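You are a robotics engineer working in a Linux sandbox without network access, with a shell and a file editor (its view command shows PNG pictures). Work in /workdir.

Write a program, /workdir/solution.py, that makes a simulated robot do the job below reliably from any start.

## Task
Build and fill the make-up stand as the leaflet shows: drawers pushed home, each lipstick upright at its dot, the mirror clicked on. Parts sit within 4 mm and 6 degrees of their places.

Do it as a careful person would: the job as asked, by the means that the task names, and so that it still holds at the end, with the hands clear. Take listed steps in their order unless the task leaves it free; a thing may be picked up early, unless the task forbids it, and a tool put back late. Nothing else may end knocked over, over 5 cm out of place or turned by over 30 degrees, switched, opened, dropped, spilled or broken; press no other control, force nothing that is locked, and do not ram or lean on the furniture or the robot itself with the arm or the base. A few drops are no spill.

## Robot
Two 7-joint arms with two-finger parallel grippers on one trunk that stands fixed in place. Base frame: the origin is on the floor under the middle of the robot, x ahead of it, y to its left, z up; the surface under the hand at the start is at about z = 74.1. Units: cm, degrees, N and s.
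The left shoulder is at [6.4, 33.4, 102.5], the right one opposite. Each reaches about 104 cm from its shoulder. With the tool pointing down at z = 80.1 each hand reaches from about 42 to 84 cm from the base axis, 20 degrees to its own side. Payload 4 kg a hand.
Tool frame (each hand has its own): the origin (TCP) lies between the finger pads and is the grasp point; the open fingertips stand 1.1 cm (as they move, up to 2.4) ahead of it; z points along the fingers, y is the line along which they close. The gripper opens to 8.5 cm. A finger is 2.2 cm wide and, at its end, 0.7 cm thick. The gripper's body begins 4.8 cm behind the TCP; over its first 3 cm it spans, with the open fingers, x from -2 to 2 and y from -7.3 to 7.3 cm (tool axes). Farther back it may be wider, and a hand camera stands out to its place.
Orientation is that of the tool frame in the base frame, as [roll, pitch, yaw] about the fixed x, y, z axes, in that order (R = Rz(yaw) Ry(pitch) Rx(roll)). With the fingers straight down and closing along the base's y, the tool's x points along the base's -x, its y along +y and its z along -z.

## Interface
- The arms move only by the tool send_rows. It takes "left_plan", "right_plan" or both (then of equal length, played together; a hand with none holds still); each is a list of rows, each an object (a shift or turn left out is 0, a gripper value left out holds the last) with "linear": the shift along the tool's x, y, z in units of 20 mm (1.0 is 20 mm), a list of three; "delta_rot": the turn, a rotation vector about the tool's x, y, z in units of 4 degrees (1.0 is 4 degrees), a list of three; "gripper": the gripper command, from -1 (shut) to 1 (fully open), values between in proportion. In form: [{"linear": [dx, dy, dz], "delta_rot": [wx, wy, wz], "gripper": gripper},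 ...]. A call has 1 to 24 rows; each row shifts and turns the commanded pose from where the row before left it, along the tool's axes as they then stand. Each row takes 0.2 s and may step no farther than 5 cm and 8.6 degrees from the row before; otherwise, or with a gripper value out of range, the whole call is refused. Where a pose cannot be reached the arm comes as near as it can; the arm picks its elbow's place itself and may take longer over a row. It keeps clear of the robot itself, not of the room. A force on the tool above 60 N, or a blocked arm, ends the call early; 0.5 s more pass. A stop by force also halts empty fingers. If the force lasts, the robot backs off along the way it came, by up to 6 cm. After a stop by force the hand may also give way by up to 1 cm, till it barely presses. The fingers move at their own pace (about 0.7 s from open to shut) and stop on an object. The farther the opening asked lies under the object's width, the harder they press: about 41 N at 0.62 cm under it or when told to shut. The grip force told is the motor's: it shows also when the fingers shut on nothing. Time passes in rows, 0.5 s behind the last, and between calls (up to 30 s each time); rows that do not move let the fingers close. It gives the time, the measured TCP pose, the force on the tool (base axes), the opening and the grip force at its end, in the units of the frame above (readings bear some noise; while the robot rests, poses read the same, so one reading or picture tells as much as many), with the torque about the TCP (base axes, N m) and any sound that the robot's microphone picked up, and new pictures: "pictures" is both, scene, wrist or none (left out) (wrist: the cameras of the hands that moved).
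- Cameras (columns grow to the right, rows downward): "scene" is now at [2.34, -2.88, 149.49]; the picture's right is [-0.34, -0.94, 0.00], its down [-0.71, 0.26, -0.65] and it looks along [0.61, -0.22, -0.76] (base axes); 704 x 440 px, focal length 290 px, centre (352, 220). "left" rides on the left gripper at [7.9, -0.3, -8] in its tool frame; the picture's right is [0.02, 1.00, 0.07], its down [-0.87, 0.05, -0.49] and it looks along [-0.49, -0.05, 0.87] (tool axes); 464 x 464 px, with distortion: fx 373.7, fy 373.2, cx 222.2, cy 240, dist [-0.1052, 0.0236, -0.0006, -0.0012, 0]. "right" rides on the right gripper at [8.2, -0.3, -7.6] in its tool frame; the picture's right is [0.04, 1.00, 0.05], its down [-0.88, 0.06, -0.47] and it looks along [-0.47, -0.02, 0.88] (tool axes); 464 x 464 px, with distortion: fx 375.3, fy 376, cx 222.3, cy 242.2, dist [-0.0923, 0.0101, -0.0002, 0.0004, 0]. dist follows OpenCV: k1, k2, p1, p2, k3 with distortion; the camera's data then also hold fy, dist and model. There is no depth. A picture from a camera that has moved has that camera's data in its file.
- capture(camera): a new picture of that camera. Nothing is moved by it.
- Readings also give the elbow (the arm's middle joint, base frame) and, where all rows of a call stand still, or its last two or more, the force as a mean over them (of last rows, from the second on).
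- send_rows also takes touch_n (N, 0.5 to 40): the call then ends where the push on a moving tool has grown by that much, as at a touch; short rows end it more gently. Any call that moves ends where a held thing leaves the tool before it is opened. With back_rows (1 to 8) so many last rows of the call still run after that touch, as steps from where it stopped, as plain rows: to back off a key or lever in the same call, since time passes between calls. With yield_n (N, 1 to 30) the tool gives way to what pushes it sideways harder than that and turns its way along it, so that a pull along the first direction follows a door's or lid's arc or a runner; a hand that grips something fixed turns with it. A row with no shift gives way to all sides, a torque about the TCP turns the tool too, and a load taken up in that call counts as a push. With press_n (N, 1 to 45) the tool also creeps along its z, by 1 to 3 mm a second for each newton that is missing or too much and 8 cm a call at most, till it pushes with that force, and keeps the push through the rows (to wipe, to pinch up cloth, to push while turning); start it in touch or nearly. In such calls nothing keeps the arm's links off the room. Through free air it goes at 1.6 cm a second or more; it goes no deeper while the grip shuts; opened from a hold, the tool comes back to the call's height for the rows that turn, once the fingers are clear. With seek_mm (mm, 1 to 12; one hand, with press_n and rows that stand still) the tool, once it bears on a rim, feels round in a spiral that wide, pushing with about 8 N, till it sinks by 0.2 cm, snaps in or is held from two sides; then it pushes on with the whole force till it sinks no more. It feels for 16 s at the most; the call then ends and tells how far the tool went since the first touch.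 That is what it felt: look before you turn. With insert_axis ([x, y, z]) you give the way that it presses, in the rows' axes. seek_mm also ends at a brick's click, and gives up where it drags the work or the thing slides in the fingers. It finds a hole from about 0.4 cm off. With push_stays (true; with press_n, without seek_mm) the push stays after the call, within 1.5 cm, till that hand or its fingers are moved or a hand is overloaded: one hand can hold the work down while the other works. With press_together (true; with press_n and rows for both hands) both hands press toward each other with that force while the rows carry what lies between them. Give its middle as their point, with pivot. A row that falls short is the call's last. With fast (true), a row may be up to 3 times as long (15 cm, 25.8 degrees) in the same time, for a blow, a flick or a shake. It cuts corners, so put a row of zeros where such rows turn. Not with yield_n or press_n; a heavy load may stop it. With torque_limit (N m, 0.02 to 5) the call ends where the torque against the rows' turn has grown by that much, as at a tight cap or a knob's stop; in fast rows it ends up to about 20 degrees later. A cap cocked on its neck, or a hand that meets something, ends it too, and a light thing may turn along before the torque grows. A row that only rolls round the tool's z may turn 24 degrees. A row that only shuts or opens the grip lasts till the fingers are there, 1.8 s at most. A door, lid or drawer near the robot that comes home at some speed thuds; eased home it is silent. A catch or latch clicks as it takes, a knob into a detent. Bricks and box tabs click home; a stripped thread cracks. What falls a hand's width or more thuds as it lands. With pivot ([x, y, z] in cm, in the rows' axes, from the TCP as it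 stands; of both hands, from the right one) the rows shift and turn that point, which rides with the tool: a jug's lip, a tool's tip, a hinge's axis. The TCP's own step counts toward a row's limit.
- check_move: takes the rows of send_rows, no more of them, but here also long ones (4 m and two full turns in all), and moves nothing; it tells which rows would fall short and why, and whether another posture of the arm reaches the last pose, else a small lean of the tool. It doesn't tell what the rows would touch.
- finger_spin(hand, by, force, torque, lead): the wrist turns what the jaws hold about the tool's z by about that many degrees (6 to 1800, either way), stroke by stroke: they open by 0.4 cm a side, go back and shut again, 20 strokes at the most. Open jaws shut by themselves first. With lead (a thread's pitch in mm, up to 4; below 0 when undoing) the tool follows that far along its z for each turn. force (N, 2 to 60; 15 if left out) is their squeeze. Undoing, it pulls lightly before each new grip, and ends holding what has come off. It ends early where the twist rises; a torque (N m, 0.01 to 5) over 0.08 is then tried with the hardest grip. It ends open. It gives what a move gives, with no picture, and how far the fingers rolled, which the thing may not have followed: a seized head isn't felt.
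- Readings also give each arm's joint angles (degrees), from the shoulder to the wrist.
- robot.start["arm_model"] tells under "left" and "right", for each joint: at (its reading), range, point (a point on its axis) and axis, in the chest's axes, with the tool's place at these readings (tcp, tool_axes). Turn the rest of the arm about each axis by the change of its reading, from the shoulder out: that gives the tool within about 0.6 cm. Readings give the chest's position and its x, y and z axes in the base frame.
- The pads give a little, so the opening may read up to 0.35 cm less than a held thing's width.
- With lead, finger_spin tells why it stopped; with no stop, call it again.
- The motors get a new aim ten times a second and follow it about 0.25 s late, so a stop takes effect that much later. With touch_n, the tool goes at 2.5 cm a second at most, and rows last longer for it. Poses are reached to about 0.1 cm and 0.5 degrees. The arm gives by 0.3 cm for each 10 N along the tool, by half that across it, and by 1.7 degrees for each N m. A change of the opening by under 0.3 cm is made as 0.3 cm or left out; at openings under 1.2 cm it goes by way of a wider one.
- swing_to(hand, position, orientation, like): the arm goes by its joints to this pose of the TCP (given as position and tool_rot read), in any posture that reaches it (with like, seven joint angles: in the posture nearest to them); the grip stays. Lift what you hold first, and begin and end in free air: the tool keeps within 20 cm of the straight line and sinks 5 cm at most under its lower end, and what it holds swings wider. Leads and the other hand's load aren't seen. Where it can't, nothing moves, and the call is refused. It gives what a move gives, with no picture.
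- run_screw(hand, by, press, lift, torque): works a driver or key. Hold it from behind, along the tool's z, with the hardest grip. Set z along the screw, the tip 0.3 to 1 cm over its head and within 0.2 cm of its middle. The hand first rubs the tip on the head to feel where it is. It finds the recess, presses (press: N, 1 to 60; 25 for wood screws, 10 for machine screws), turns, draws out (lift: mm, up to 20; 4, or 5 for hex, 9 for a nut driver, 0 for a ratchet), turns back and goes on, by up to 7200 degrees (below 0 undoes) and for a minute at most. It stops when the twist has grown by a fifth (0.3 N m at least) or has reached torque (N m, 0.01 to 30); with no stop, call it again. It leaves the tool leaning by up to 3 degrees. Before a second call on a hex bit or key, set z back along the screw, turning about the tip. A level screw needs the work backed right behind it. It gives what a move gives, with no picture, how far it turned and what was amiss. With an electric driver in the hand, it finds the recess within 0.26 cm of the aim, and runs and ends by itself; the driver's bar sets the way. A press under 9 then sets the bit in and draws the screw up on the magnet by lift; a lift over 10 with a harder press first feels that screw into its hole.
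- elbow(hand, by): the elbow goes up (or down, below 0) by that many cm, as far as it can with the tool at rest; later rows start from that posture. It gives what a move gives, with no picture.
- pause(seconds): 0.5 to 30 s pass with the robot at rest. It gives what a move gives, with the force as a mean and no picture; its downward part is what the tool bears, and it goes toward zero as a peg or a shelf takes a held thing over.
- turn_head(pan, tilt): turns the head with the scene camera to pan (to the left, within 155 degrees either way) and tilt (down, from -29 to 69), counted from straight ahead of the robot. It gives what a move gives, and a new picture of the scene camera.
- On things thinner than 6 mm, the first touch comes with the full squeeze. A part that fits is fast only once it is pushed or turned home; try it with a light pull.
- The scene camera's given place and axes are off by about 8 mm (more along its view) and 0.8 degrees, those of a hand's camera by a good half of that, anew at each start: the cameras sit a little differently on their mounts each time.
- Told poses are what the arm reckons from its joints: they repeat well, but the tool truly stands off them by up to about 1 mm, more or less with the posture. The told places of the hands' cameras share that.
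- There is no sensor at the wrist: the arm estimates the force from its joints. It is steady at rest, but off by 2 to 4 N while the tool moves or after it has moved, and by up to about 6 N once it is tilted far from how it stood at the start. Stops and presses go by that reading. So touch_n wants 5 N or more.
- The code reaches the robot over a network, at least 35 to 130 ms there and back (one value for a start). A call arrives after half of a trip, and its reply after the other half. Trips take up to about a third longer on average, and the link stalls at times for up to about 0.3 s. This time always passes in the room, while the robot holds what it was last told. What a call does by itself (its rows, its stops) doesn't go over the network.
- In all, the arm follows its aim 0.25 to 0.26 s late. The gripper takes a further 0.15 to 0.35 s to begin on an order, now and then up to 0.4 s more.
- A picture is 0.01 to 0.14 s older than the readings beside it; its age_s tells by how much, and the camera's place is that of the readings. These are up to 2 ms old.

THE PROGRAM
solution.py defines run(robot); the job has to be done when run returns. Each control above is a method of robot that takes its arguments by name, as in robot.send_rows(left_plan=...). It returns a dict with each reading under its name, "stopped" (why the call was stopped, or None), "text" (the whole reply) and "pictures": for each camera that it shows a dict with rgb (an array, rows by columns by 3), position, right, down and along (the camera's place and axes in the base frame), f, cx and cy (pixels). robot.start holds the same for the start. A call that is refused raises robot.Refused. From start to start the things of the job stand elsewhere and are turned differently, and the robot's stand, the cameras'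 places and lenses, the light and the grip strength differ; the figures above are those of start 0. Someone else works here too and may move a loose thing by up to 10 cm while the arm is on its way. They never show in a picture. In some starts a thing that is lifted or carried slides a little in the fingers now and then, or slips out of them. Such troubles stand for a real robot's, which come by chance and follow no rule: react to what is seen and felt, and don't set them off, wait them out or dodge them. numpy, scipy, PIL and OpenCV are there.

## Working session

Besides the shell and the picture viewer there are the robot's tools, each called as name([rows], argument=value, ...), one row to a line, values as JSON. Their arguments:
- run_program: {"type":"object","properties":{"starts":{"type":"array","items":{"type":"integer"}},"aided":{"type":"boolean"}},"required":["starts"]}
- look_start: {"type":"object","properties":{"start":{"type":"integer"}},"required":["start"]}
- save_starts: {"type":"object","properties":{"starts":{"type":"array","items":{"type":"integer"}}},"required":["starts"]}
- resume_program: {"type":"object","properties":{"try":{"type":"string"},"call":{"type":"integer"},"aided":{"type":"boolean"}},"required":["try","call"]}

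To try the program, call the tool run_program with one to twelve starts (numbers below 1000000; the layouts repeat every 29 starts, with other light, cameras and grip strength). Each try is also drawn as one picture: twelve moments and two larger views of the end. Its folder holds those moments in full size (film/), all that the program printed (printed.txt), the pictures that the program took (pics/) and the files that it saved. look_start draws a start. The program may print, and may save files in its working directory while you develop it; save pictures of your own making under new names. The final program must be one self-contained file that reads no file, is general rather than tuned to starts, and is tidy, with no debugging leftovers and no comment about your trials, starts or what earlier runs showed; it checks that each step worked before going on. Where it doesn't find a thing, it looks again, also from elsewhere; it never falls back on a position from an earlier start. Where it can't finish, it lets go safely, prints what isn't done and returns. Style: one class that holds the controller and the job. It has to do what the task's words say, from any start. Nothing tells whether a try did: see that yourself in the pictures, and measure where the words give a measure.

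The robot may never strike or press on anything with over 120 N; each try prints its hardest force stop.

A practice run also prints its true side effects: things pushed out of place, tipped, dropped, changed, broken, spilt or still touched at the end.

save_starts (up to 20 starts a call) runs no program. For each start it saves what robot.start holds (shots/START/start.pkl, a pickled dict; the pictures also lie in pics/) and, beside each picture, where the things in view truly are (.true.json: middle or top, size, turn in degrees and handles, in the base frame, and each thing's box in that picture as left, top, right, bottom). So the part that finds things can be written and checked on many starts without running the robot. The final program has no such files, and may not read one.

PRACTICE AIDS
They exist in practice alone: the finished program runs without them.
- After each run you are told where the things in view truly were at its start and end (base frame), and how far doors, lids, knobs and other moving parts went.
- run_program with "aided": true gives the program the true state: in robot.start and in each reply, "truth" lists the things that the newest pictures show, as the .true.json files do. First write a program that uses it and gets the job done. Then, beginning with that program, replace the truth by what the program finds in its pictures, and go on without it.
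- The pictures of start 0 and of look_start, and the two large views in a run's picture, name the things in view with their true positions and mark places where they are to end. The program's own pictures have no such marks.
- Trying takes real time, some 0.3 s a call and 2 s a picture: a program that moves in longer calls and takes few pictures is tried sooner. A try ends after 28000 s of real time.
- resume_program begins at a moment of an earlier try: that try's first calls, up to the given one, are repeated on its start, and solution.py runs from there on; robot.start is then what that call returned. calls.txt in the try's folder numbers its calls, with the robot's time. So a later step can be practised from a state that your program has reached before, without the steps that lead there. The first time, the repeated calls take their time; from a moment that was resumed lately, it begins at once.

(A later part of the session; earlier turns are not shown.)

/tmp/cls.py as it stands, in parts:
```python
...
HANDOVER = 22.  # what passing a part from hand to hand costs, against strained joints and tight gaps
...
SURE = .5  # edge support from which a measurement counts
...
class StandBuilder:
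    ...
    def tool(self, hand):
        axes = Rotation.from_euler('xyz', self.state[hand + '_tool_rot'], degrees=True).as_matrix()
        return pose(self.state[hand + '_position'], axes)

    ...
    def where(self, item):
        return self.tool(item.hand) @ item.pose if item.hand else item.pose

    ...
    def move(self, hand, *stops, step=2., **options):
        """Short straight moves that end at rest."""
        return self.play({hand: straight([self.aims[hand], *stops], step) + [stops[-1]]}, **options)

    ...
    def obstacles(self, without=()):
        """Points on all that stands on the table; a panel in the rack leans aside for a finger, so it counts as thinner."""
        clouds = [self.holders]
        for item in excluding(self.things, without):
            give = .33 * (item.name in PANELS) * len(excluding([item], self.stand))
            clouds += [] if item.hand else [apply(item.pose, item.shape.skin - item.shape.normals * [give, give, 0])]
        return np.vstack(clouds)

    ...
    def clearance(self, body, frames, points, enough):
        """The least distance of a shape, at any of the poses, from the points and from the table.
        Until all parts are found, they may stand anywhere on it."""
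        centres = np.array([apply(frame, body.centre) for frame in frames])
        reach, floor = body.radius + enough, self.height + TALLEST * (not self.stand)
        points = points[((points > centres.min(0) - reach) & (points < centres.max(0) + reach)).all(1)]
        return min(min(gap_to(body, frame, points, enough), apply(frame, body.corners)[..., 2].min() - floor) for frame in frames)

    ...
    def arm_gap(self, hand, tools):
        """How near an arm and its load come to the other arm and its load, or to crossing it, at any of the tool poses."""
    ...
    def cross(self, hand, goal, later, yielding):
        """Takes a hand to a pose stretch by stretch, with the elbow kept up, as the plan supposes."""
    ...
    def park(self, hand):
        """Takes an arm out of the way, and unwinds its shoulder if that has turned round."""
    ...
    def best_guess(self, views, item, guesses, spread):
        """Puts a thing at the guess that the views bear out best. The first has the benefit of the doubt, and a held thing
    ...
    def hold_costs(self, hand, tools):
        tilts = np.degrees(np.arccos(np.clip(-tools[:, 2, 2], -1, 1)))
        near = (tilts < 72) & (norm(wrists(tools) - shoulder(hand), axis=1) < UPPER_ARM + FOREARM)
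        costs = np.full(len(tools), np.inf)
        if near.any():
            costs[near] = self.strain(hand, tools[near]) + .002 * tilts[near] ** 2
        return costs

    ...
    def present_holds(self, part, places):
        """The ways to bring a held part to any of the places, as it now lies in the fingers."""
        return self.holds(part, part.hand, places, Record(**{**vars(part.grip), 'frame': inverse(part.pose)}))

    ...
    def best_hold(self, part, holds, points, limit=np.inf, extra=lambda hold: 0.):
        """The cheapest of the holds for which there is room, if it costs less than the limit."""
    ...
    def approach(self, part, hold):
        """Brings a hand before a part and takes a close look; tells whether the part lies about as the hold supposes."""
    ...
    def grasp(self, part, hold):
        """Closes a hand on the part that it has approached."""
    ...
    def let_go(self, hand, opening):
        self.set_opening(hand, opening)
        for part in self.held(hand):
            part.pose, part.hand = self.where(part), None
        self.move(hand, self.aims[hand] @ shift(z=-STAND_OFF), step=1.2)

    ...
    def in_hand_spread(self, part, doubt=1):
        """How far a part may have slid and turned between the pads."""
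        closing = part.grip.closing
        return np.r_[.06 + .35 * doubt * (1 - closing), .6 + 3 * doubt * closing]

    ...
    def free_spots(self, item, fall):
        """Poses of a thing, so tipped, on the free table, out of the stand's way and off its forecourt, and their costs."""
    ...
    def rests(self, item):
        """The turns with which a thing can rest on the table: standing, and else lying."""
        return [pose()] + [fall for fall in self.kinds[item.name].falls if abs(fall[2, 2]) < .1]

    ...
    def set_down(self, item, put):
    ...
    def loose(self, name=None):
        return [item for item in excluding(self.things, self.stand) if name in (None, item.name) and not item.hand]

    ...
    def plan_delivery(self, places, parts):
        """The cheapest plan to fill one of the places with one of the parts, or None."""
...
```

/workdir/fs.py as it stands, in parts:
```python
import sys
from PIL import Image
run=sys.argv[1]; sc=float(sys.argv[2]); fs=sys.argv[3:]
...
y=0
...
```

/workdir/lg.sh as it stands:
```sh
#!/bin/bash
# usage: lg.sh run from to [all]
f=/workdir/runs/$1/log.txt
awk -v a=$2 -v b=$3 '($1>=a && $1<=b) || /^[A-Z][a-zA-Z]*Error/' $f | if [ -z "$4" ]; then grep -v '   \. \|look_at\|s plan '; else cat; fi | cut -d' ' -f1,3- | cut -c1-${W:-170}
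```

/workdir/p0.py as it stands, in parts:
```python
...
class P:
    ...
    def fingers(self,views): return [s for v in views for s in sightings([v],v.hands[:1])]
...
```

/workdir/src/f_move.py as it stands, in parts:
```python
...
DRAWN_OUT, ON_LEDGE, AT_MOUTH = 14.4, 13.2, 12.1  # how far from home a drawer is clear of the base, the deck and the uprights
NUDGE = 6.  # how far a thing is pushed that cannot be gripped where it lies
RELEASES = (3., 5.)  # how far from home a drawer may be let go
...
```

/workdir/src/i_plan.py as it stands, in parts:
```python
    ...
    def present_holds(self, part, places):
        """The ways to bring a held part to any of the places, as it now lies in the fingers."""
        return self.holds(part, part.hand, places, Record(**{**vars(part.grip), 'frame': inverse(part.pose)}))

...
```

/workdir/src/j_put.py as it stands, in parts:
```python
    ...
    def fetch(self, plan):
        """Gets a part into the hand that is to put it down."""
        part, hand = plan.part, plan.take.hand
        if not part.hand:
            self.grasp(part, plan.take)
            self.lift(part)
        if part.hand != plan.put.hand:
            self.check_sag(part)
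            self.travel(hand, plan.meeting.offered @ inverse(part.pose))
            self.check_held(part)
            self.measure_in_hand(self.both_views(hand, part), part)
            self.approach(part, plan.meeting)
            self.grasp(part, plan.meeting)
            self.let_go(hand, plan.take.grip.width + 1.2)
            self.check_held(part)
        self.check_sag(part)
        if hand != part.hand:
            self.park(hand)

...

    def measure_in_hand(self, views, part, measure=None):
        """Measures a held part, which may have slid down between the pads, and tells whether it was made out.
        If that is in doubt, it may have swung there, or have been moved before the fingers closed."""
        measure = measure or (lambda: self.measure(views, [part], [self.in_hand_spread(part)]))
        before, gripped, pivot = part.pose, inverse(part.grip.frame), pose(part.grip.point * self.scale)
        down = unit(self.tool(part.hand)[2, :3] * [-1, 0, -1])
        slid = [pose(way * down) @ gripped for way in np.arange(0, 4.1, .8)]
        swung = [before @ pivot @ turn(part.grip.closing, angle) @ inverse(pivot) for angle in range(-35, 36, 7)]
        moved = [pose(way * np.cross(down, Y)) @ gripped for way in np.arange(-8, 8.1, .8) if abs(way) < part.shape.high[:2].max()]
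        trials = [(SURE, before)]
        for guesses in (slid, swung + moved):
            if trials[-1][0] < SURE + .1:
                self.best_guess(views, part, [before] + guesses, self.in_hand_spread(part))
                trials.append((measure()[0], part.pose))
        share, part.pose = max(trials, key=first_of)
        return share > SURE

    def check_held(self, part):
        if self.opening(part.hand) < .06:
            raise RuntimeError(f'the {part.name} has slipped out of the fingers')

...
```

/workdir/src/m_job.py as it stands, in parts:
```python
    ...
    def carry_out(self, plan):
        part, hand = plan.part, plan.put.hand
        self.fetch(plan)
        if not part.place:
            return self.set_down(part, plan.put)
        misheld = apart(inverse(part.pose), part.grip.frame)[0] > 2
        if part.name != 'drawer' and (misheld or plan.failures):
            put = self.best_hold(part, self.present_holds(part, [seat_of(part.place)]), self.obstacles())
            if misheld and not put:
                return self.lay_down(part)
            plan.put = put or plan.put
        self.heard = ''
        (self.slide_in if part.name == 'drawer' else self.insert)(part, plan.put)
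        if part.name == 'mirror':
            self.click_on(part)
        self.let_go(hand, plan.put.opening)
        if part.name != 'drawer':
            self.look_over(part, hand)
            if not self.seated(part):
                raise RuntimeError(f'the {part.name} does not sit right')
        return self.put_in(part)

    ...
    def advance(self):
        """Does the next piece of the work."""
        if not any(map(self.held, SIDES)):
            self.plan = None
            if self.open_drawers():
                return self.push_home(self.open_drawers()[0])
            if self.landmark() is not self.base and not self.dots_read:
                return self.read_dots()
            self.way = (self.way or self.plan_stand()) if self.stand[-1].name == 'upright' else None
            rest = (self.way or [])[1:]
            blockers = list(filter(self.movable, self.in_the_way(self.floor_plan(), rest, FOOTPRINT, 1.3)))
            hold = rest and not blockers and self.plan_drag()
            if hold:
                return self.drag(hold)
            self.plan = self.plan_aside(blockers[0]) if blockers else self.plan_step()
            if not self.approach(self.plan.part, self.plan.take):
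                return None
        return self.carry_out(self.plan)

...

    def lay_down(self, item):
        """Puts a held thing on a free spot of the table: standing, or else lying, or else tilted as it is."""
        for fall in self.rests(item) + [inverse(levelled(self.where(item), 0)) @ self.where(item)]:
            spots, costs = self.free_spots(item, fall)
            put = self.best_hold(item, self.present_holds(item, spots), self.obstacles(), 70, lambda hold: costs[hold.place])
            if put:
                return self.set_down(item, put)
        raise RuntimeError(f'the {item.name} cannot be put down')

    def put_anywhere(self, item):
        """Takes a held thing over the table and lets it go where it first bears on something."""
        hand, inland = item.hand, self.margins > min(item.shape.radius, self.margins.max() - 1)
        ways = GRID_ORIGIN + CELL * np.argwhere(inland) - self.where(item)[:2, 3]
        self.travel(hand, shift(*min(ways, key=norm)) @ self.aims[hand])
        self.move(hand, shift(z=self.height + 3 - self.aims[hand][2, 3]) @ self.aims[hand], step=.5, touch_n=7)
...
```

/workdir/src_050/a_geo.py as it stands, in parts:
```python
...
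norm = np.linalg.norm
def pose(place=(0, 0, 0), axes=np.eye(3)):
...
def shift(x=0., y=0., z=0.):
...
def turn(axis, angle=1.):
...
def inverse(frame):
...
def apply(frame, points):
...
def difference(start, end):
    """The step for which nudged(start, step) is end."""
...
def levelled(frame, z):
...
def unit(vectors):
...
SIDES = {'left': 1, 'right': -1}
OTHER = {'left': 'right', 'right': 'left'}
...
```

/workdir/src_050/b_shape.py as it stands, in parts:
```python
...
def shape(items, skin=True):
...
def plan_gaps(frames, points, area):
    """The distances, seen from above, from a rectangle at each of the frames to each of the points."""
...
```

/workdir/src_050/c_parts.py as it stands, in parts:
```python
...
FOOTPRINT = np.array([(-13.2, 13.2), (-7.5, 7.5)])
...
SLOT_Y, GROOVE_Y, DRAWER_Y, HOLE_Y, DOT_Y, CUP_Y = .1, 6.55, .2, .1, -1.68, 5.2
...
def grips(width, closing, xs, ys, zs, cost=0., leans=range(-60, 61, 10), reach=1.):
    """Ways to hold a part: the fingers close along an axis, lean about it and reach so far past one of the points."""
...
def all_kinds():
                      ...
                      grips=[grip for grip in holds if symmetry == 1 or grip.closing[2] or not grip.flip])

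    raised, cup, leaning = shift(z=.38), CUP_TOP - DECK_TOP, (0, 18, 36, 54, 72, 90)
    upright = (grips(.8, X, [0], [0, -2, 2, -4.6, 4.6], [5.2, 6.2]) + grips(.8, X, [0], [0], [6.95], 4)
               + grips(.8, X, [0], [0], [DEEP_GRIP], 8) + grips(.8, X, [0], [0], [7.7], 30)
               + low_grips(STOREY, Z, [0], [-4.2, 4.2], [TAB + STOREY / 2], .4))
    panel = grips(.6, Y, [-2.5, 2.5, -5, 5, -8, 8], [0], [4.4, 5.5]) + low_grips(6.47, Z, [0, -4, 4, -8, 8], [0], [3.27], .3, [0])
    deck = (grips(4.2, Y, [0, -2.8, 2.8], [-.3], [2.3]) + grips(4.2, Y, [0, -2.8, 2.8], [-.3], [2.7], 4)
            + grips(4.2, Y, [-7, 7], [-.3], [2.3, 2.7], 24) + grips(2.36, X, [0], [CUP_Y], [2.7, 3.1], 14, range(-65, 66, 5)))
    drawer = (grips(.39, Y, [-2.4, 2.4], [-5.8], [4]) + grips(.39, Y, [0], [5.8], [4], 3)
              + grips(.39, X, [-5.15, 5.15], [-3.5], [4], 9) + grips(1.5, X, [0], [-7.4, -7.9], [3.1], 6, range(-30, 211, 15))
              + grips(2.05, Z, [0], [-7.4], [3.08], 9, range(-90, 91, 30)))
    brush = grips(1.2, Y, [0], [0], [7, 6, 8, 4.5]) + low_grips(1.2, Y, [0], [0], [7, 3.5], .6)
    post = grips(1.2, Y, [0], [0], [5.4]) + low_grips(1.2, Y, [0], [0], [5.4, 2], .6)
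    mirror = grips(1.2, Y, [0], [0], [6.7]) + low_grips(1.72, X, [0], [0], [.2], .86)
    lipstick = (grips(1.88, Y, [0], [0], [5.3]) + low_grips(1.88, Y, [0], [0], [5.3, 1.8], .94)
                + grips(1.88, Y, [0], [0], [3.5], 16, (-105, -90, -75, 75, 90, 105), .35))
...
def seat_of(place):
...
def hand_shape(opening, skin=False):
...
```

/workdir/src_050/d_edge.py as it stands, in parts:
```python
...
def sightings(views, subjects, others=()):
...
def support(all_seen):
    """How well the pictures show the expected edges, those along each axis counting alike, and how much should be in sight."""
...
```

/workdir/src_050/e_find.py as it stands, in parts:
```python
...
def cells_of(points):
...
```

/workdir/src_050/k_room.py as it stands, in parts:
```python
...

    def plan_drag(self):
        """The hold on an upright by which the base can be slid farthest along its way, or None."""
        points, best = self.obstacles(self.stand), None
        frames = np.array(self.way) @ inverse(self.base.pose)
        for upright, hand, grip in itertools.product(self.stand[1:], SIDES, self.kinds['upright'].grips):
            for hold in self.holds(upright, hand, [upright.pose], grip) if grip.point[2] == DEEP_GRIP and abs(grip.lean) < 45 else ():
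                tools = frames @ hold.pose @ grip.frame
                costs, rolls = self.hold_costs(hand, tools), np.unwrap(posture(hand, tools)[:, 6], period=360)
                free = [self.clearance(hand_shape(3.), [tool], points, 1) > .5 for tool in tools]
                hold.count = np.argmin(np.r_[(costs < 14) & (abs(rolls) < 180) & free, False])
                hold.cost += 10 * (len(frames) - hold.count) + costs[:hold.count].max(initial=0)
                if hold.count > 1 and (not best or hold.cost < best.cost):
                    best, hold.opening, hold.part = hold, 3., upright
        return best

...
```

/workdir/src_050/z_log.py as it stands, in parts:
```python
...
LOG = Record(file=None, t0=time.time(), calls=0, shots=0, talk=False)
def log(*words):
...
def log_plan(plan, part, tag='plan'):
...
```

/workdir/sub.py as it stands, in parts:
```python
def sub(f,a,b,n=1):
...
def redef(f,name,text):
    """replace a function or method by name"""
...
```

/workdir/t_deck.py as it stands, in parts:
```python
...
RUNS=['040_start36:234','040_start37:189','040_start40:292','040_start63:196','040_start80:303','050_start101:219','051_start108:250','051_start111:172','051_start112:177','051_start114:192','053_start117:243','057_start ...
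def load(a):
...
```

```bash
cd /workdir && cp -r src src_057 && cat > e10.py <<'EOF'
from sub import *
sub('k','''    def plan_drag(self):''','''    def plan_pull(self, deck, hold):
        """The way along which a hold slides the deck to where a hand can lift it by its middle, or None."""
        start, others = levelled(deck.pose, self.height), self.obstacles([deck])[:, :2]
        corners = apply(start, deck.shape.corners.reshape(-1, 3))
        middles = np.array([grip.frame for grip in self.kinds['deck'].grips if norm(grip.point[:2]) < BALANCED])
        puts, options = {hand: self.hold_costs(hand, seat_of(deck.place) @ middles) for hand in SIDES}, []
        for x, y, angle in itertools.product(range(-18, 1, 3), range(-15, 16, 3), range(-60, 61, 15)):
            way = np.array([shift(x * t, y * t) @ start @ turn(Z, angle * t) @ inverse(start) for t in np.linspace(0, 1, 9)])
            if self.margins[cells_of(apply(way[-1], corners))].min() >= min(self.margins[cells_of(corners)].min(), 2):
                cost = min((self.hold_costs(hand, way[-1] @ deck.pose @ middles) + puts[hand]).min() for hand in SIDES)
                options.append((cost + .2 * np.hypot(x, y) + .04 * abs(angle), way))
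        for cost, way in sorted(options, key=first_of):
            gaps, tools = plan_gaps(way @ start, others, FOOTPRINT * self.scale).min(1), way @ deck.pose @ hold.grip.frame
            if cost > 18 or np.allclose(way[-1], pose()):
                break
            if (gaps.min() >= min(gaps[0], 2) and self.hold_costs(hold.hand, tools).max() < 25
                    and self.clearance(hand_shape(hold.opening), tools, self.obstacles([deck]), 1.5) > 1):
                log('PULL', cost, difference(start, way[-1] @ start), gaps.min())  #D
                return way
        return None

    def pull(self, deck, hold, way):
        self.grasp(deck, hold)
        tools = way @ self.aims[hold.hand]
        if self.arm_gap(hold.hand, tools) < 5:
            self.park(OTHER[hold.hand])
        self.move(hold.hand, *tools, step=.5, touch_n=15)
        self.let_go(hold.hand, hold.opening)

    def plan_drag(self):''')
sub('f','''NUDGE = 6.''','''BALANCED = 4.  # held farther from its middle, the deck may swing down in the fingers
NUDGE = 6.''')
sub('m','''            if not self.approach(self.plan.part, self.plan.take):
                return None
''','''            part, take = self.plan.part, self.plan.take
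            if not self.approach(part, take):
                return None
            way = self.plan_pull(part, take) if part.name == 'deck' and part.place and norm(take.grip.point[:2]) > BALANCED else None
            if way is not None:
                return self.pull(part, take, way)
''')
EOF
python e10.py && python build.py && cat > t_pull.py <<'EOF'
from t_deck import *
import time
LOG.talk=True
for a in RUNS:
    p=load(a); deck=p.loose('deck')[0]; place=[q for q in p.places if q.name=='deck']
    print('==',a); LOG.talk=False; plan=p.plan_delivery(place,[deck]); LOG.talk=True; log_plan(plan,deck)
    if norm(plan.take.grip.point[:2])>4:
        t=time.time(); way=p.plan_pull(deck,plan.take); print('time',round(time.time()-t,1))
        if way is not None:
            deck.pose=way[-1]@deck.pose; LOG.talk=False; plan=p.plan_delivery(place,[deck]); LOG.talk=True; log_plan(plan,deck,'THEN')
EOF
python t_pull.py
```

```text
2547 lines
== 040_start36:234
0 2s plan deck left [2.8 -0.3 2.7] 30 8.91 6.50 left [2.8 -0.3 2.7] 30 9.08 6.50 meet None cost 17.99
== 040_start37:189
0 3s plan deck right [0 5.2 3.1] -10 8.96 4.60 right [0 5.2 3.1] -10 8.83 4.60 meet None cost 17.79
0 5s PULL 5.20 [-5.87 7.45 0 0 0 0] 3.84
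time 1.2
0 5s THEN deck right [2.8 -0.3 2.3] 0 4.03 6.40 right [2.8 -0.3 2.3] 0 5.69 6.40 meet None cost 9.72
== 040_start40:292
0 7s plan deck right [0 5.2 3.1] -15 8.86 4.60 right [0 5.2 3.1] -15 9.71 4.60 meet None cost 18.58
0 8s PULL 3.97 [-4.07 1.19 0 0 0 -15] 3.00
time 1.2
0 9s THEN deck right [-2.8 -0.3 2.7] -10 9.21 6.40 right [-2.8 -0.3 2.7] -10 5.80 6.40 meet None cost 15.00
== 040_start63:196
0 11s plan deck right [0 5.2 3.1] 55 21.36 4.70 right [0 5.2 3.1] 55 15.97 4.70 meet None cost 37.33
0 14s PULL 11.78 [-9.56 -14.65 0 0 0 -30] 2.01
time 2.6
0 14s THEN deck right [2.8 -0.3 2.7] 30 9.17 6.50 right [2.8 -0.3 2.7] 30 9.48 6.50 meet None cost 18.65
== 040_start80:303
0 16s plan deck right [2.8 -0.3 2.3] 0 5.11 6.60 right [2.8 -0.3 2.3] 0 3.54 6.60 meet None cost 8.65
== 050_start101:219
0 17s plan deck right [0 5.2 3.1] -20 8.17 4.70 right [0 5.2 3.1] -20 10.35 4.70 meet None cost 18.52
0 18s PULL 5.40 [0.76 6.67 0 0 0 45] 2.20
time 1.2
0 19s THEN deck right [2.8 -0.3 2.7] 10 6.51 6.60 right [2.8 -0.3 2.7] 10 5.21 6.60 meet None cost 11.72
== 051_start108:250
0 24s plan deck right [0 5.2 3.1] -40 11.81 4.70 left [-7 -0.3 2.7] -30 25.07 6.50 meet [53.53 -0.69 90.19 20.5 16.8 -134.6] cost 64.24
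0 26s PULL 16.90 [4.23 8.49 0 0 0 60] 3.95
time 2.0
0 26s THEN deck right [2.8 -0.3 2.7] 40 13.13 6.50 right [2.8 -0.3 2.7] 40 13.50 6.50 meet None cost 26.64
== 051_start111:172
0 28s plan deck right [0 5.2 3.1] -10 9.07 4.60 right [0 5.2 3.1] -10 8.83 4.60 meet None cost 17.90
0 30s PULL 7.32 [0.03 3 0 0 0 45] 3.85
time 2.4
0 31s THEN deck right [0 5.2 2.7] -5 8.01 4.60 right [0 5.2 2.7] -5 8.46 4.60 meet None cost 16.47
== 051_start112:177
0 32s plan deck right [0 5.2 3.1] -30 15.17 4.70 right [0 5.2 3.1] -30 10.91 4.70 meet None cost 26.08
time 1.9
== 051_start114:192
0 36s plan deck right [0 5.2 3.1] 30 12.58 4.60 right [0 5.2 3.1] 30 13.41 4.60 meet None cost 25.99
0 38s PULL 5.87 [-3.85 -1.78 0 0 0 45] 2.26
time 2.9
0 39s THEN deck right [-2.8 -0.3 2.7] -20 8.36 6.40 right [-2.8 -0.3 2.7] -20 8.12 6.40 meet None cost 16.49
== 053_start117:243
0 40s plan deck right [0 5.2 3.1] 30 12.24 4.70 right [0 5.2 3.1] 30 9.86 4.70 meet None cost 22.10
0 41s PULL 3.55 [-4.95 -4.52 0 0 0 0] 2.82
time 1.0
0 42s THEN deck right [-2.8 -0.3 2.3] 0 7.81 6.50 right [-2.8 -0.3 2.3] 0 3.30 6.50 meet None cost 11.11
== 057_start126:209
0 43s plan deck right [0 5.2 2.7] -5 8.29 4.70 right [0 5.2 2.7] -5 9.52 4.70 meet None cost 17.81
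0 44s PULL 3.34 [0.67 5.96 0 0 0 0] 2.82
time 0.8
0 45s THEN deck right [2.8 -0.3 2.3] 0 4.97 6.40 right [2.8 -0.3 2.3] 0 3.11 6.40 meet None cost 8.07
== 051_start113:200
0 48s plan deck left [7 -0.3 2.7] 30 21.13 6.30 left [7 -0.3 2.7] 30 23.28 6.30 meet None cost 44.41
time 4.8
== 053_start120:310
0 54s plan deck right [-2.8 -0.3 2.3] 0 5.22 6.50 right [-2.8 -0.3 2.3] 0 4.14 6.50 meet None cost 9.36
== 057_start130:196
0 55s plan deck right [0 5.2 3.1] -20 8.19 4.70 right [0 5.2 3.1] -20 10.50 4.70 meet None cost 18.69
0 57s PULL 5.33 [0.74 6.67 0 0 0 45] 2.20
time 1.4
0 57s THEN deck right [2.8 -0.3 2.7] 10 6.34 6.60 right [2.8 -0.3 2.7] 10 5.37 6.60 meet None cost 11.70
```

```bash
cd /workdir && cat > e11.py <<'EOF'
from sub import *
sub('c',"[2.3, 2.7], 24) + grips(2.36, X, [0], [CUP_Y], [2.7, 3.1], 14,","[2.3, 2.7], 56) + grips(2.36, X, [0], [CUP_Y], [2.7, 3.1], 50,")
redef('k','plan_pull','''
    def plan_pull(self, deck, hold):
        """The way along which a hold slides the deck to where a hand can lift it by its middle; empty if there is none."""
        start, points = levelled(deck.pose, self.height), self.obstacles([deck])
        corners, options = apply(start, deck.shape.corners.reshape(-1, 3)), []
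        middles = np.array([grip.frame for grip in self.kinds['deck'].grips if norm(grip.point[:2]) < BALANCED])
        puts = np.array([self.hold_costs(hand, seat_of(deck.place) @ middles) for hand in SIDES])
        puts = np.minimum(puts, puts.min(1, keepdims=True)[::-1] + HANDOVER)
        for x, y, angle in itertools.product(range(-18, 1, 3), range(-15, 16, 3), range(-60, 61, 15)):
            way = [shift(x * t, y * t) @ start @ turn(Z, angle * t) @ inverse(start) for t in np.linspace(0, 1, 9)]
            if (x or y or angle) and self.margins[cells_of(apply(way[-1], corners))].min() >= min(*self.margins[cells_of(corners)], 2):
                takes = [self.hold_costs(hand, way[-1] @ deck.pose @ middles) for hand in SIDES]
                options.append(((takes + puts).min() + .2 * np.hypot(x, y) + .04 * abs(angle), way))
        for cost, way in sorted(options, key=first_of):
            gaps, tools = plan_gaps(way @ start, points[:, :2], FOOTPRINT * self.scale).min(1), way @ deck.pose @ hold.grip.frame
            if (cost < 2 * HANDOVER and gaps.min() >= min(gaps[0], 1.5) and self.hold_costs(hold.hand, tools).max() < 25
                    and self.clearance(hand_shape(hold.opening), tools, points, 1.5) > 1):
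                log('PULL', cost, difference(start, way[-1] @ start), gaps.min())  #D
                return way
        return []
''')
sub('m','''            way = self.plan_pull(part, take) if part.name == 'deck' and part.place and norm(take.grip.point[:2]) > BALANCED else None
            if way is not None:
''','''            way = part.name == 'deck' and part.place and norm(take.grip.point[:2]) > BALANCED and self.plan_pull(part, take)
            if way:
''')
sub('t_pull.py','if way is not None','if way')
EOF
python e11.py && python build.py && python t_pull.py
```

```text
2546 lines
== 040_start36:234
0 2s plan deck left [2.8 -0.3 2.7] 30 8.91 6.50 left [2.8 -0.3 2.7] 30 9.08 6.50 meet None cost 17.99
== 040_start37:189
0 5s plan deck right [-2.8 -0.3 2.7] -30 11.47 6.40 left [2.8 -0.3 2.7] 10 5.97 6.40 meet [56.95 0.21 90.43 -25.2 6.2 117.1] cost 43.15
== 040_start40:292
0 6s plan deck right [-2.8 -0.3 2.7] -30 10.82 6.40 right [-2.8 -0.3 2.7] -30 8.26 6.40 meet None cost 19.08
== 040_start63:196
0 9s plan deck right [0 5.2 3.1] 55 39.36 4.70 right [0 5.2 3.1] 55 33.97 4.70 meet None cost 73.33
0 12s PULL 11.51 [-6.45 -11.76 0 0 0 -30] 1.66
time 2.6
0 12s THEN deck right [2.8 -0.3 2.7] 30 9.34 6.50 right [2.8 -0.3 2.7] 30 9.06 6.50 meet None cost 18.39
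== 040_start80:303
0 14s plan deck right [2.8 -0.3 2.3] 0 5.11 6.60 right [2.8 -0.3 2.3] 0 3.54 6.60 meet None cost 8.65
== 050_start101:219
0 17s plan deck right [0 5.2 3.1] -20 26.17 4.70 right [0 5.2 3.1] -20 28.35 4.70 meet None cost 54.52
0 19s PULL 5.40 [0.76 6.67 0 0 0 45] 2.20
time 1.3
0 19s THEN deck right [2.8 -0.3 2.7] 10 6.51 6.60 right [2.8 -0.3 2.7] 10 5.21 6.60 meet None cost 11.72
== 051_start108:250
0 25s plan deck right [0 5.2 3.1] -40 29.81 4.70 left [-7 -0.3 2.7] -30 41.07 6.50 meet [53.53 -0.69 90.19 20.5 16.8 -134.6] cost 98.24
0 27s PULL 16.90 [4.23 8.49 0 0 0 60] 3.95
time 2.1
0 27s THEN deck right [2.8 -0.3 2.7] 40 13.13 6.50 right [2.8 -0.3 2.7] 40 13.50 6.50 meet None cost 26.64
== 051_start111:172
0 31s plan deck right [0 5.2 3.1] -10 27.07 4.60 right [0 5.2 3.1] -10 26.83 4.60 meet None cost 53.90
0 33s PULL 6.92 [0.05 6 0 0 0 45] 1.75
time 2.0
0 33s THEN deck right [2.8 -0.3 2.3] 0 7.34 6.30 right [2.8 -0.3 2.3] 0 5.26 6.30 meet None cost 12.60
== 051_start112:177
0 36s plan deck right [0 5.2 3.1] -30 33.17 4.70 right [0 5.2 3.1] -30 28.91 4.70 meet None cost 62.08
0 39s PULL 25.07 [1.44 2.63 0 0 0 15] 1.95
time 2.6
0 41s THEN deck right [0 5.2 3.1] -30 31.08 4.70 right [0 5.2 3.1] -30 28.91 4.70 meet None cost 59.99
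== 051_start114:192
0 44s plan deck right [0 5.2 3.1] 30 30.58 4.60 right [0 5.2 3.1] 30 31.41 4.60 meet None cost 61.99
0 47s PULL 5.87 [-3.85 -1.78 0 0 0 45] 2.26
time 3.0
0 48s THEN deck right [-2.8 -0.3 2.7] -20 8.36 6.40 right [-2.8 -0.3 2.7] -20 8.12 6.40 meet None cost 16.49
== 053_start117:243
0 51s plan deck right [-2.8 -0.3 2.7] -40 17.65 6.50 left [2.8 -0.3 2.3] 0 7.47 6.50 meet [55.71 -0.49 91.57 0 12.4 90] cost 49.65
== 057_start126:209
0 53s plan deck right [2.8 -0.3 2.7] 20 14.85 6.40 right [2.8 -0.3 2.7] 20 8.79 6.40 meet None cost 23.64
== 051_start113:200
0 56s plan deck left [7 -0.3 2.7] 30 37.13 6.30 left [7 -0.3 2.7] 30 39.28 6.30 meet None cost 76.41
time 5.1
== 053_start120:310
0 62s plan deck right [-2.8 -0.3 2.3] 0 5.22 6.50 right [-2.8 -0.3 2.3] 0 4.14 6.50 meet None cost 9.36
== 057_start130:196
0 66s plan deck right [0 5.2 3.1] -20 26.19 4.70 right [0 5.2 3.1] -20 28.50 4.70 meet None cost 54.69
0 67s PULL 5.33 [0.74 6.67 0 0 0 45] 2.20
time 1.4
0 68s THEN deck right [2.8 -0.3 2.7] 10 6.34 6.60 right [2.8 -0.3 2.7] 10 5.37 6.60 meet None cost 11.70
```

```bash
cd /workdir && cat > e12.py <<'EOF'
from sub import *
redef('k','plan_pull','''
    def plan_pull(self, deck, hold):
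        """The way along which a hold slides the deck to where one hand can carry it by its middle; empty if there is none.
        Held off its middle, it may swing down in the fingers."""
        start, points = levelled(deck.pose, self.height), self.obstacles([deck])
        corners, options = apply(start, deck.shape.corners.reshape(-1, 3)), []
        middles = np.array([grip.frame for grip in self.kinds['deck'].grips if norm(grip.point[:2]) < 4])
        puts = np.array([self.hold_costs(hand, seat_of(deck.place) @ middles) for hand in SIDES])
        for x, y, angle in itertools.product(range(-18, 1, 3), range(-15, 16, 3), range(-60, 61, 15)):
            way = [shift(x * t, y * t) @ start @ turn(Z, angle * t) @ inverse(start) for t in np.linspace(0, 1, 9)]
            if self.margins[cells_of(apply(way[-1], corners))].min() >= min(*self.margins[cells_of(corners)], 2):
                takes = [self.hold_costs(hand, way[-1] @ deck.pose @ middles) for hand in SIDES]
                options.append(((takes + puts).min() + .2 * np.hypot(x, y) + .04 * abs(angle), way))
        for cost, way in sorted(options, key=first_of):
            if cost > 30 or np.allclose(way[-1], pose()):
                break
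            gaps, tools = plan_gaps(way @ start, points[:, :2], FOOTPRINT * self.scale).min(1), way @ deck.pose @ hold.grip.frame
            if (gaps.min() >= min(gaps[0], 1.8) and self.hold_costs(hold.hand, tools).max() < 25
                    and self.clearance(hand_shape(hold.opening), tools, points, 1.5) > 1):
                log('PULL', cost, difference(start, way[-1] @ start), gaps.min())  #D
                return way
        return []
''')
sub('f','''BALANCED = 4.  # held farther from its middle, the deck may swing down in the fingers
''','')
sub('m','part.place and norm(take.grip.point[:2]) > BALANCED and','part.place and self.plan.cost > HANDOVER and')
sub('c',"[2.3, 2.7], 56) + grips(2.36, X, [0], [CUP_Y], [2.7, 3.1], 50,","[2.3, 2.7], 46) + grips(2.36, X, [0], [CUP_Y], [2.7, 3.1], 40,")
redef('j','measure_in_hand','''
    def measure_in_hand(self, views, part, measure=None):
        """Measures a held part, which may have slid down between the pads, and tells whether it was made out.
        If that is in doubt, it may have swung there, or have been moved before the fingers closed."""
        measure = measure or (lambda: self.measure(views, [part], [self.in_hand_spread(part)]))
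        before, gripped, pivot = part.pose, inverse(part.grip.frame), pose(part.grip.point * self.scale)
        down = unit(self.tool(part.hand)[2, :3] * [-1, 0, -1])
        slid = [pose(way * down) @ gripped for way in np.arange(0, 4.1, .8)]
        swung = [before @ pivot @ turn(part.grip.closing, angle) @ inverse(pivot)
                 for angle in range(-84, 85, 7) if abs(angle) < 40 or part.name == 'deck']
        moved = [pose(way * np.cross(down, Y)) @ gripped for way in np.arange(-8, 8.1, .8) if abs(way) < part.shape.high[:2].max()]
        trials = [(SURE, before)]
        for guesses in (slid, swung + moved):
            if trials[-1][0] < SURE + .1:
                self.best_guess(views, part, [before] + guesses, self.in_hand_spread(part))
                if guesses is not slid or support(sightings(views, [part], self.things))[0] > SURE - .15:
                    trials.append((measure()[0], part.pose))
        share, part.pose = max(trials, key=first_of)
        return share > SURE
''')
redef('m','lay_down','''
    def lay_down(self, item):
        """Puts a held thing on a free spot of the table: standing, or else lying, or else tilted as it is."""
        tilted = inverse(levelled(self.where(item), 0)) @ self.where(item)
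        for fall in self.rests(item) + [tilted]:
            spots, costs = self.free_spots(item, fall)
            put = self.best_hold(item, self.present_holds(item, spots), self.obstacles(), 70, lambda hold: costs[hold.place])
            if put:
                self.set_down(item, put)
                if fall is tilted:
                    raise RuntimeError(f'the {item.name} may have toppled')
                return
        raise RuntimeError(f'the {item.name} cannot be put down')
''')
sub('i',"Record(**{**vars(part.grip), 'frame': inverse(part.pose)})","Record(**{**vars(part.grip), 'frame': inverse(part.pose), 'cost': 0})")
EOF
python e12.py && grep -n "def support" -A14 src/d_edge.py && grep -n "^def fit" -A16 src/*.py
```

```text
197:def support(all_seen):
198-    """How well the pictures show the expected edges, those along each axis counting alike, and how much should be in sight."""
199-    met, total = np.zeros((2, 3))
200-    for seen in all_seen:
201-        match(seen, 1.)
202-        weights = seen.weights[:, None] * seen.tangents ** 2
203-        met += seen.strength * np.exp(-.5 * (seen.offsets / 1.2) ** 2) @ weights
204-        total += weights.sum(0)
205-    return np.cbrt(np.prod((met + 6 * met.sum() / max(total.sum(), 1e-9)) / (total + 6))), total.sum()
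206-
207-
208-def fit(subject, views, spread, others=(), wide=True):
209-    """Fits a thing's pose to the views; returns its support, the amount in sight and the pose's covariance."""
210-    free = [(subject, np.asarray(spread, float), subject.pose)]
211-    all_seen = sightings(views, [subject], others)
src/d_edge.py:208:def fit(subject, views, spread, others=(), wide=True):
src/d_edge.py-209-    """Fits a thing's pose to the views; returns its support, the amount in sight and the pose's covariance."""
src/d_edge.py-210-    free = [(subject, np.asarray(spread, float), subject.pose)]
src/d_edge.py-211-    all_seen = sightings(views, [subject], others)
src/d_edge.py-212-    if wide and all_seen:
src/d_edge.py-213-        search(all_seen, subject, spread, lambda seen: leverage(seen, placed(subject, seen.view)))
src/d_edge.py-214-        adjust(all_seen, free, (2.,))
src/d_edge.py-215-        all_seen = sightings(views, [subject], others)
src/d_edge.py-216-    _, covariance = adjust(all_seen, free, (1.5, 1., .8, .8))
src/d_edge.py-217-    return Record(covariance=covariance, **dict(zip(('support', 'amount'), support(all_seen))))
```

```bash
cd /workdir && cat > e13.py <<'EOF'
from sub import *
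sub('j','''        for guesses in (slid, swung + moved):''','''        for guesses in (slid + swung * (part.name == 'deck'), swung + moved):''')
sub('j','''                if guesses is not slid or support(sightings(views, [part], self.things))[0] > SURE - .15:
                    trials.append''','''                trials.append''')
sub('t_pull.py','if norm(plan.take.grip.point[:2])>4','if plan.cost>HANDOVER')
EOF
python e13.py && python build.py && (python t_pull.py | grep -v time | cut -c1-150) ; cat t_hand.py; python t_hand.py
```

```text
2552 lines
== 040_start36:234
0 2s plan deck left [2.8 -0.3 2.7] 30 8.91 6.50 left [2.8 -0.3 2.7] 30 9.08 6.50 meet None cost 17.99
== 040_start37:189
0 5s plan deck right [0 5.2 3.1] -10 21.96 4.60 right [0 5.2 3.1] -10 21.83 4.60 meet None cost 43.79
0 6s PULL 5.20 [-5.87 7.45 0 0 0 0] 3.84
0 7s THEN deck right [2.8 -0.3 2.3] 0 4.03 6.40 right [2.8 -0.3 2.3] 0 5.69 6.40 meet None cost 9.72
== 040_start40:292
0 8s plan deck right [-2.8 -0.3 2.7] -30 10.82 6.40 right [-2.8 -0.3 2.7] -30 8.26 6.40 meet None cost 19.08
== 040_start63:196
0 11s plan deck right [0 5.2 3.1] 55 34.36 4.70 right [0 5.2 3.1] 55 28.97 4.70 meet None cost 63.33
0 14s PULL 11.78 [-9.56 -14.65 0 0 0 -30] 2.01
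0 15s THEN deck right [2.8 -0.3 2.7] 30 9.17 6.50 right [2.8 -0.3 2.7] 30 9.48 6.50 meet None cost 18.65
== 040_start80:303
0 16s plan deck right [2.8 -0.3 2.3] 0 5.11 6.60 right [2.8 -0.3 2.3] 0 3.54 6.60 meet None cost 8.65
== 050_start101:219
0 19s plan deck right [0 5.2 3.1] -20 21.17 4.70 right [0 5.2 3.1] -20 23.35 4.70 meet None cost 44.52
0 21s PULL 5.40 [0.76 6.67 0 0 0 45] 2.20
0 21s THEN deck right [2.8 -0.3 2.7] 10 6.51 6.60 right [2.8 -0.3 2.7] 10 5.21 6.60 meet None cost 11.72
== 051_start108:250
0 26s plan deck right [0 5.2 3.1] -40 24.81 4.70 left [-7 -0.3 2.7] -30 36.07 6.50 meet [53.53 -0.69 90.19 20.5 16.8 -134.6] cost 88.24
0 28s PULL 16.90 [4.23 8.49 0 0 0 60] 3.95
0 29s THEN deck right [2.8 -0.3 2.7] 40 13.13 6.50 right [2.8 -0.3 2.7] 40 13.50 6.50 meet None cost 26.64
== 051_start111:172
0 31s plan deck right [0 5.2 3.1] -10 22.07 4.60 right [0 5.2 3.1] -10 21.83 4.60 meet None cost 43.90
0 34s PULL 7.32 [0.03 3 0 0 0 45] 3.85
0 34s THEN deck right [2.8 -0.3 2.7] 10 10.85 6.30 right [2.8 -0.3 2.7] 10 7.99 6.30 meet None cost 18.85
== 051_start112:177
0 37s plan deck right [0 5.2 3.1] -30 28.17 4.70 right [0 5.2 3.1] -30 23.91 4.70 meet None cost 52.08
0 39s PULL 25.07 [1.44 2.63 0 0 0 15] 1.95
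0 41s THEN deck right [0 5.2 3.1] -30 26.08 4.70 right [0 5.2 3.1] -30 23.91 4.70 meet None cost 49.99
== 051_start114:192
0 44s plan deck right [0 5.2 3.1] 30 25.58 4.60 right [0 5.2 3.1] 30 26.41 4.60 meet None cost 51.99
0 47s PULL 5.87 [-3.85 -1.78 0 0 0 45] 2.26
0 48s THEN deck right [-2.8 -0.3 2.7] -20 8.36 6.40 right [-2.8 -0.3 2.7] -20 8.12 6.40 meet None cost 16.49
== 053_start117:243
0 50s plan deck right [0 5.2 3.1] 30 25.24 4.70 right [0 5.2 3.1] 30 22.86 4.70 meet None cost 48.10
0 51s PULL 3.55 [-4.95 -4.52 0 0 0 0] 2.82
0 52s THEN deck right [-2.8 -0.3 2.3] 0 7.81 6.50 right [-2.8 -0.3 2.3] 0 3.30 6.50 meet None cost 11.11
== 057_start126:209
0 53s plan deck right [2.8 -0.3 2.7] 20 14.85 6.40 right [2.8 -0.3 2.7] 20 8.79 6.40 meet None cost 23.64
0 54s PULL 3.34 [0.67 5.96 0 0 0 0] 2.82
0 54s THEN deck right [2.8 -0.3 2.3] 0 4.97 6.40 right [2.8 -0.3 2.3] 0 3.11 6.40 meet None cost 8.07
== 051_start113:200
0 57s plan deck left [7 -0.3 2.7] 30 32.13 6.30 left [7 -0.3 2.7] 30 34.28 6.30 meet None cost 66.41
== 053_start120:310
0 64s plan deck right [-2.8 -0.3 2.3] 0 5.22 6.50 right [-2.8 -0.3 2.3] 0 4.14 6.50 meet None cost 9.36
== 057_start130:196
0 67s plan deck right [0 5.2 3.1] -20 21.19 4.70 right [0 5.2 3.1] -20 23.50 4.70 meet None cost 44.69
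0 68s PULL 5.33 [0.74 6.67 0 0 0 45] 2.20
0 69s THEN deck right [2.8 -0.3 2.7] 10 6.34 6.60 right [2.8 -0.3 2.7] 10 5.37 6.60 meet None cost 11.70
from dev import *
import time
LOG.file=open('/dev/null','w'); import dev; dev.log_fit=lambda *a:None
for run,call,pt,closing,lean,w in [('041_start45',255,(2.4,-5.8,4),Y,0,.39),('041_start45',266,(2.4,-5.8,4),Y,0,.39),('041_start48',789,(0,0,5.4),Y,-10,1.2),('041_start55',512,(0,0,7),Y,0,1.2),
    ('040_start36',245,(0,5.2,2.7),X,-5,2.36),('040_start36',257,(0,5.2,2.7),X,-5,2.36),('040_start36',321,(0,5.2,2.7),X,-5,2.36)]:
    p,V,items=fit_at(run,call); d=items[0]; p.base=None
    d.grip=Record(point=np.array(pt),closing=closing)
    gs=[pose(d.grip.point*p.scale)@aligning(Y,closing)@turn(Y,lean)@FINGERS_DOWN@turn(Z,f)@shift(z=1-fingertip(w*p.scale)) for f in (0,180)]
    d.pose=min(map(inverse,gs),key=lambda g:apart(g,d.pose)[1]); b=d.pose; d.grip.frame=inverse(b)
    p.where=lambda t:placed(t,V[0]); p.tool=lambda h:V[0].tools[h]
    t=time.time(); ok=p.measure_in_hand(V,d); print(run,call,ok,difference(b,d.pose),support(sightings(V,[d],p.things)),time.time()-t)
041_start45 255 True [ 5.34 -0.01 -0.06  0.07 -0.04 -0.07] (np.float64(0.7775725854335348), np.float64(105.79148019108997)) 0.8676364421844482
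041_start45 266 True [ 5.38 -0.02 -0.04 -0.07 -0.46 -0.08] (np.float64(0.7874431359489426), np.float64(261.5743385342821)) 1.7943007946014404
041_start48 789 True [ 0.05 -0.06 -2.62 -0.47 -2.58 -0.15] (np.float64(0.9154520153498701), np.float64(48.04479031497668)) 0.1965324878692627
041_start55 512 True [-0.24 -0.07 -2.19 -0.34  1.32  0.  ] (np.float64(0.6400002100861357), np.float64(84.9869802001323)) 0.22351741790771484
040_start36 245 True [ 0.01  0.17 -0.55  5.32 -0.14 -0.02] (np.float64(0.6197095012263993), np.float64(297.5)) 1.3549747467041016
040_start36 257 True [ 0.04  1.23 -2.15 25.5  -0.17  0.11] (np.float64(0.6233591088325313), np.float64(881.5689875400407)) 3.229268789291382
040_start36 321 True [ 0.04  1.42 -2.46 26.87 -0.31  0.1 ] (np.float64(0.7169095445239397), np.float64(886.8020441452534)) 3.292750597000122
```

```bash
cd /workdir && W=200 ./lg.sh 057_start130 50 197 | grep "base\|PLACED" | cut -c1-200; grep -h "base" runs/057_start130/printed.txt | head; ls runs/057_start130 | grep -v "fit_\|state_"
```

```text
66 measure upright 0.73 [0 -0.06 -0.03 -0.11 0.02 -0.04] base 0.88 [0.02 -0.02 -0.03 -0.04 0.04 0.01] [0.04 0.05 0 0.01 0.05 0.06]
73 measure upright 0.63 [-0.01 0.01 -0.04 0.01 0.1 0.09] base 0.87 [-0.01 0 -0.01 0.02 -0.03 0.08] [0.06 0.03 0 -0.03 0.05 0.07]
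77 measure upright 0.68 [0.06 -0.01 0.09 -0.02 -1.76 -0.02] base 0.89 [-0.02 -0.01 0.02 -0.04 -0.02 -0.07] [0.06 0.05 0.01 -0.03 0.04 0.05]
77 PLACED upright [0.02 0.02 -0.03 0.32 -1.84 -0.33]
98 measure upright 0.62 [0.04 -0.13 0.1 0.34 0.14 0.45] base 0.73 [0.19 0.71 -0.01 0.02 -0.08 1.89] [-0.01 0.01 0.04 -0.08 0.07 0.01]
125 measure upright 0.74 [0 0.06 -0.03 0.08 0 0.11] base 0.70 [-0.04 -0.08 0 0.02 0.03 -0.01] [0.02 -0.04 -0.04 0.06 0.01 -0.03]
132 measure upright 0.66 [0 0.04 0 -0.11 -0.01 0] base 0.78 [-0.04 0.01 0.02 0.02 0.08 -0.04] [0.04 -0.03 -0.01 0.07 0.01 -0.03]
136 measure upright 0.70 [0.02 0.06 -0.06 0.2 0.12 -0.06] base 0.74 [0.07 -0.03 -0.03 -0.03 0.02 -0.03] [0.01 -0.06 -0.06 0.1 0 -0.02]
136 PLACED upright [-0.07 0.04 -0.02 -0.16 -0.19 -0.03]
158 measure upright 0.71 [0 0 -0.01 -0.06 0.01 -0.03] base 0.85 [0 0.03 0 0.03 -0.05 -0.04] [0.03 -0.02 -0.05 0.01 0.02 0.02]
163 measure upright 0.62 [0.01 -0.02 -0.03 -0.22 0.04 -0.18] base 0.76 [-0.03 -0.05 0.02 0.02 0 0.09] [0.03 -0.02 -0.03 0.05 0.05 -0.01]
167 measure upright 0.71 [-0.02 0.02 0.07 0.42 0.12 0.36] base 0.82 [0.03 0.04 -0.02 0 0 -0.07] [0.02 -0.03 -0.03 0.07 0.03 0.01]
167 PLACED upright [-0.01 0.06 -0.01 0.15 -0.06 -0.43]
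184 measure back panel 0.77 [-0.03 0 0.02 0.01 0.02 -0.02] base 0.79 [-0.05 0.07 0.03 -0.04 0.06 -0.19] [0 0.03 -0.08 0.01 0 0.04]
192 measure back panel 0.76 [0.04 -0.01 0.03 -0.06 -0.04 -0.01] base 0.66 [0.34 -0.53 0.06 0.1 -0.01 -0.9] [0.01 0 -0.02 0 -0.09 0.01]
196 measure back panel 0.65 [0.06 -0.18 -0.36 0.87 -0.17 -0.29] base 0.57 [0.09 0.05 0.09 -0.01 -0.07 -0.13] [-0.02 0.05 -0.11 0.01 -0.11 0.02]
196 PLACED back panel [-0.27 0.03 -0.54 0.28 0.28 -0.22]
calls.txt
film
film.png
fits
fits.pkl
log.txt
pics
printed.txt
solution.py
tape.pkl
world.pkl
```

```bash
cd /workdir && python -c "
from sub import *
sub('k','if cost > 30 or','if cost > HANDOVER or')" && W=200 ./lg.sh 057_start130 183 197 all | cut -c1-200; python fs.py 057_start130 0.75 192 196
```

```text
183    . r 7 [59.48 -24.87 92.88] err [0.04 0.06 -0.07] 0.32 F [0.5 -1.3 -0.2] open 8.51  
184 measure back panel 0.77 [-0.03 0 0.02 0.01 0.02 -0.02] base 0.79 [-0.05 0.07 0.03 -0.04 0.06 -0.19] [0 0.03 -0.08 0.01 0 0.04]
185    . l 8 [56.12 -6.4 82.18] err [0.06 -0.03 0.06] 0.22 F [0.5 0.7 0.1] open 0.61 {'touch_n': 20} 
186    . l 2 [56.12 -6.3 82.2] err [0.11 0.04 0.12] 0.38 F [0.4 0.1 1.1] open 0.61 {'touch_n': 20} 
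187    . l 2 [55.99 -6.44 82.07] err [0.02 -0.05 0.05] 0.54 F [0.8 0.2 0.2] open 0.61 {'touch_n': 20} 
188    . l 2 [56.01 -6.31 82.14] err [0 0.02 0.09] 0.34 F [0.3 0 -0.6] open 0.61 {'touch_n': 20} 
189    . l 7 [56.18 -6.26 81.39] err [0.13 0.11 0.51] 0.22 F [-2.2 3.8 6.8] open 0.61 {'touch_n': 14} 
190    . l 2 [55.2 -6.45 80.73] err [-0.85 -0.08 -0.15] 2.02 F [-0.6 -5.9 9] open 0.61 {'press_n': 12, 'seek_mm': 4, 'insert_axis': [-0.010882495337606962, 0.0005038128934176395, 0.9999406569731006]} 
190 short back panel -0.28
191 look_at right 26.20
192 measure back panel 0.76 [0.04 -0.01 0.03 -0.06 -0.04 -0.01] base 0.66 [0.34 -0.53 0.06 0.1 -0.01 -0.9] [0.01 0 -0.02 0 -0.09 0.01]
193    . l 2 [55.19 -6.45 80.72] err [-0.01 0 -0.01] 0.10 F [-0.2 -0.8 0.6] open 3.01  
194    . l 7 [55.05 -5.94 87.04] err [0.03 0.54 -0.69] 0.68 F [0.9 -0.3 1.5] open 3.01  
195 look_at right 22.35
196 measure back panel 0.65 [0.06 -0.18 -0.36 0.87 -0.17 -0.29] base 0.57 [0.09 0.05 0.09 -0.01 -0.07 -0.13] [-0.02 0.05 -0.11 0.01 -0.11 0.02]
196 PLACED back panel [-0.27 0.03 -0.54 0.28 0.28 -0.22]
196 POINT 5
196 plan deck right [0 5.2 3.1] -20 8.19 4.70 right [0 5.2 3.1] -20 10.50 4.70 meet None cost 18.69
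196 CHOSEN deck right [0 5.2 3.1] -20 8.19 4.70 right [0 5.2 3.1] -20 10.50 4.70 meet None cost 18.69
197    . r 2 [59.48 -24.86 92.9] err [0.04 0.07 -0.05] 0.26 F [0.7 -1.3 0] open 4.72  
(1392, 1392)
```

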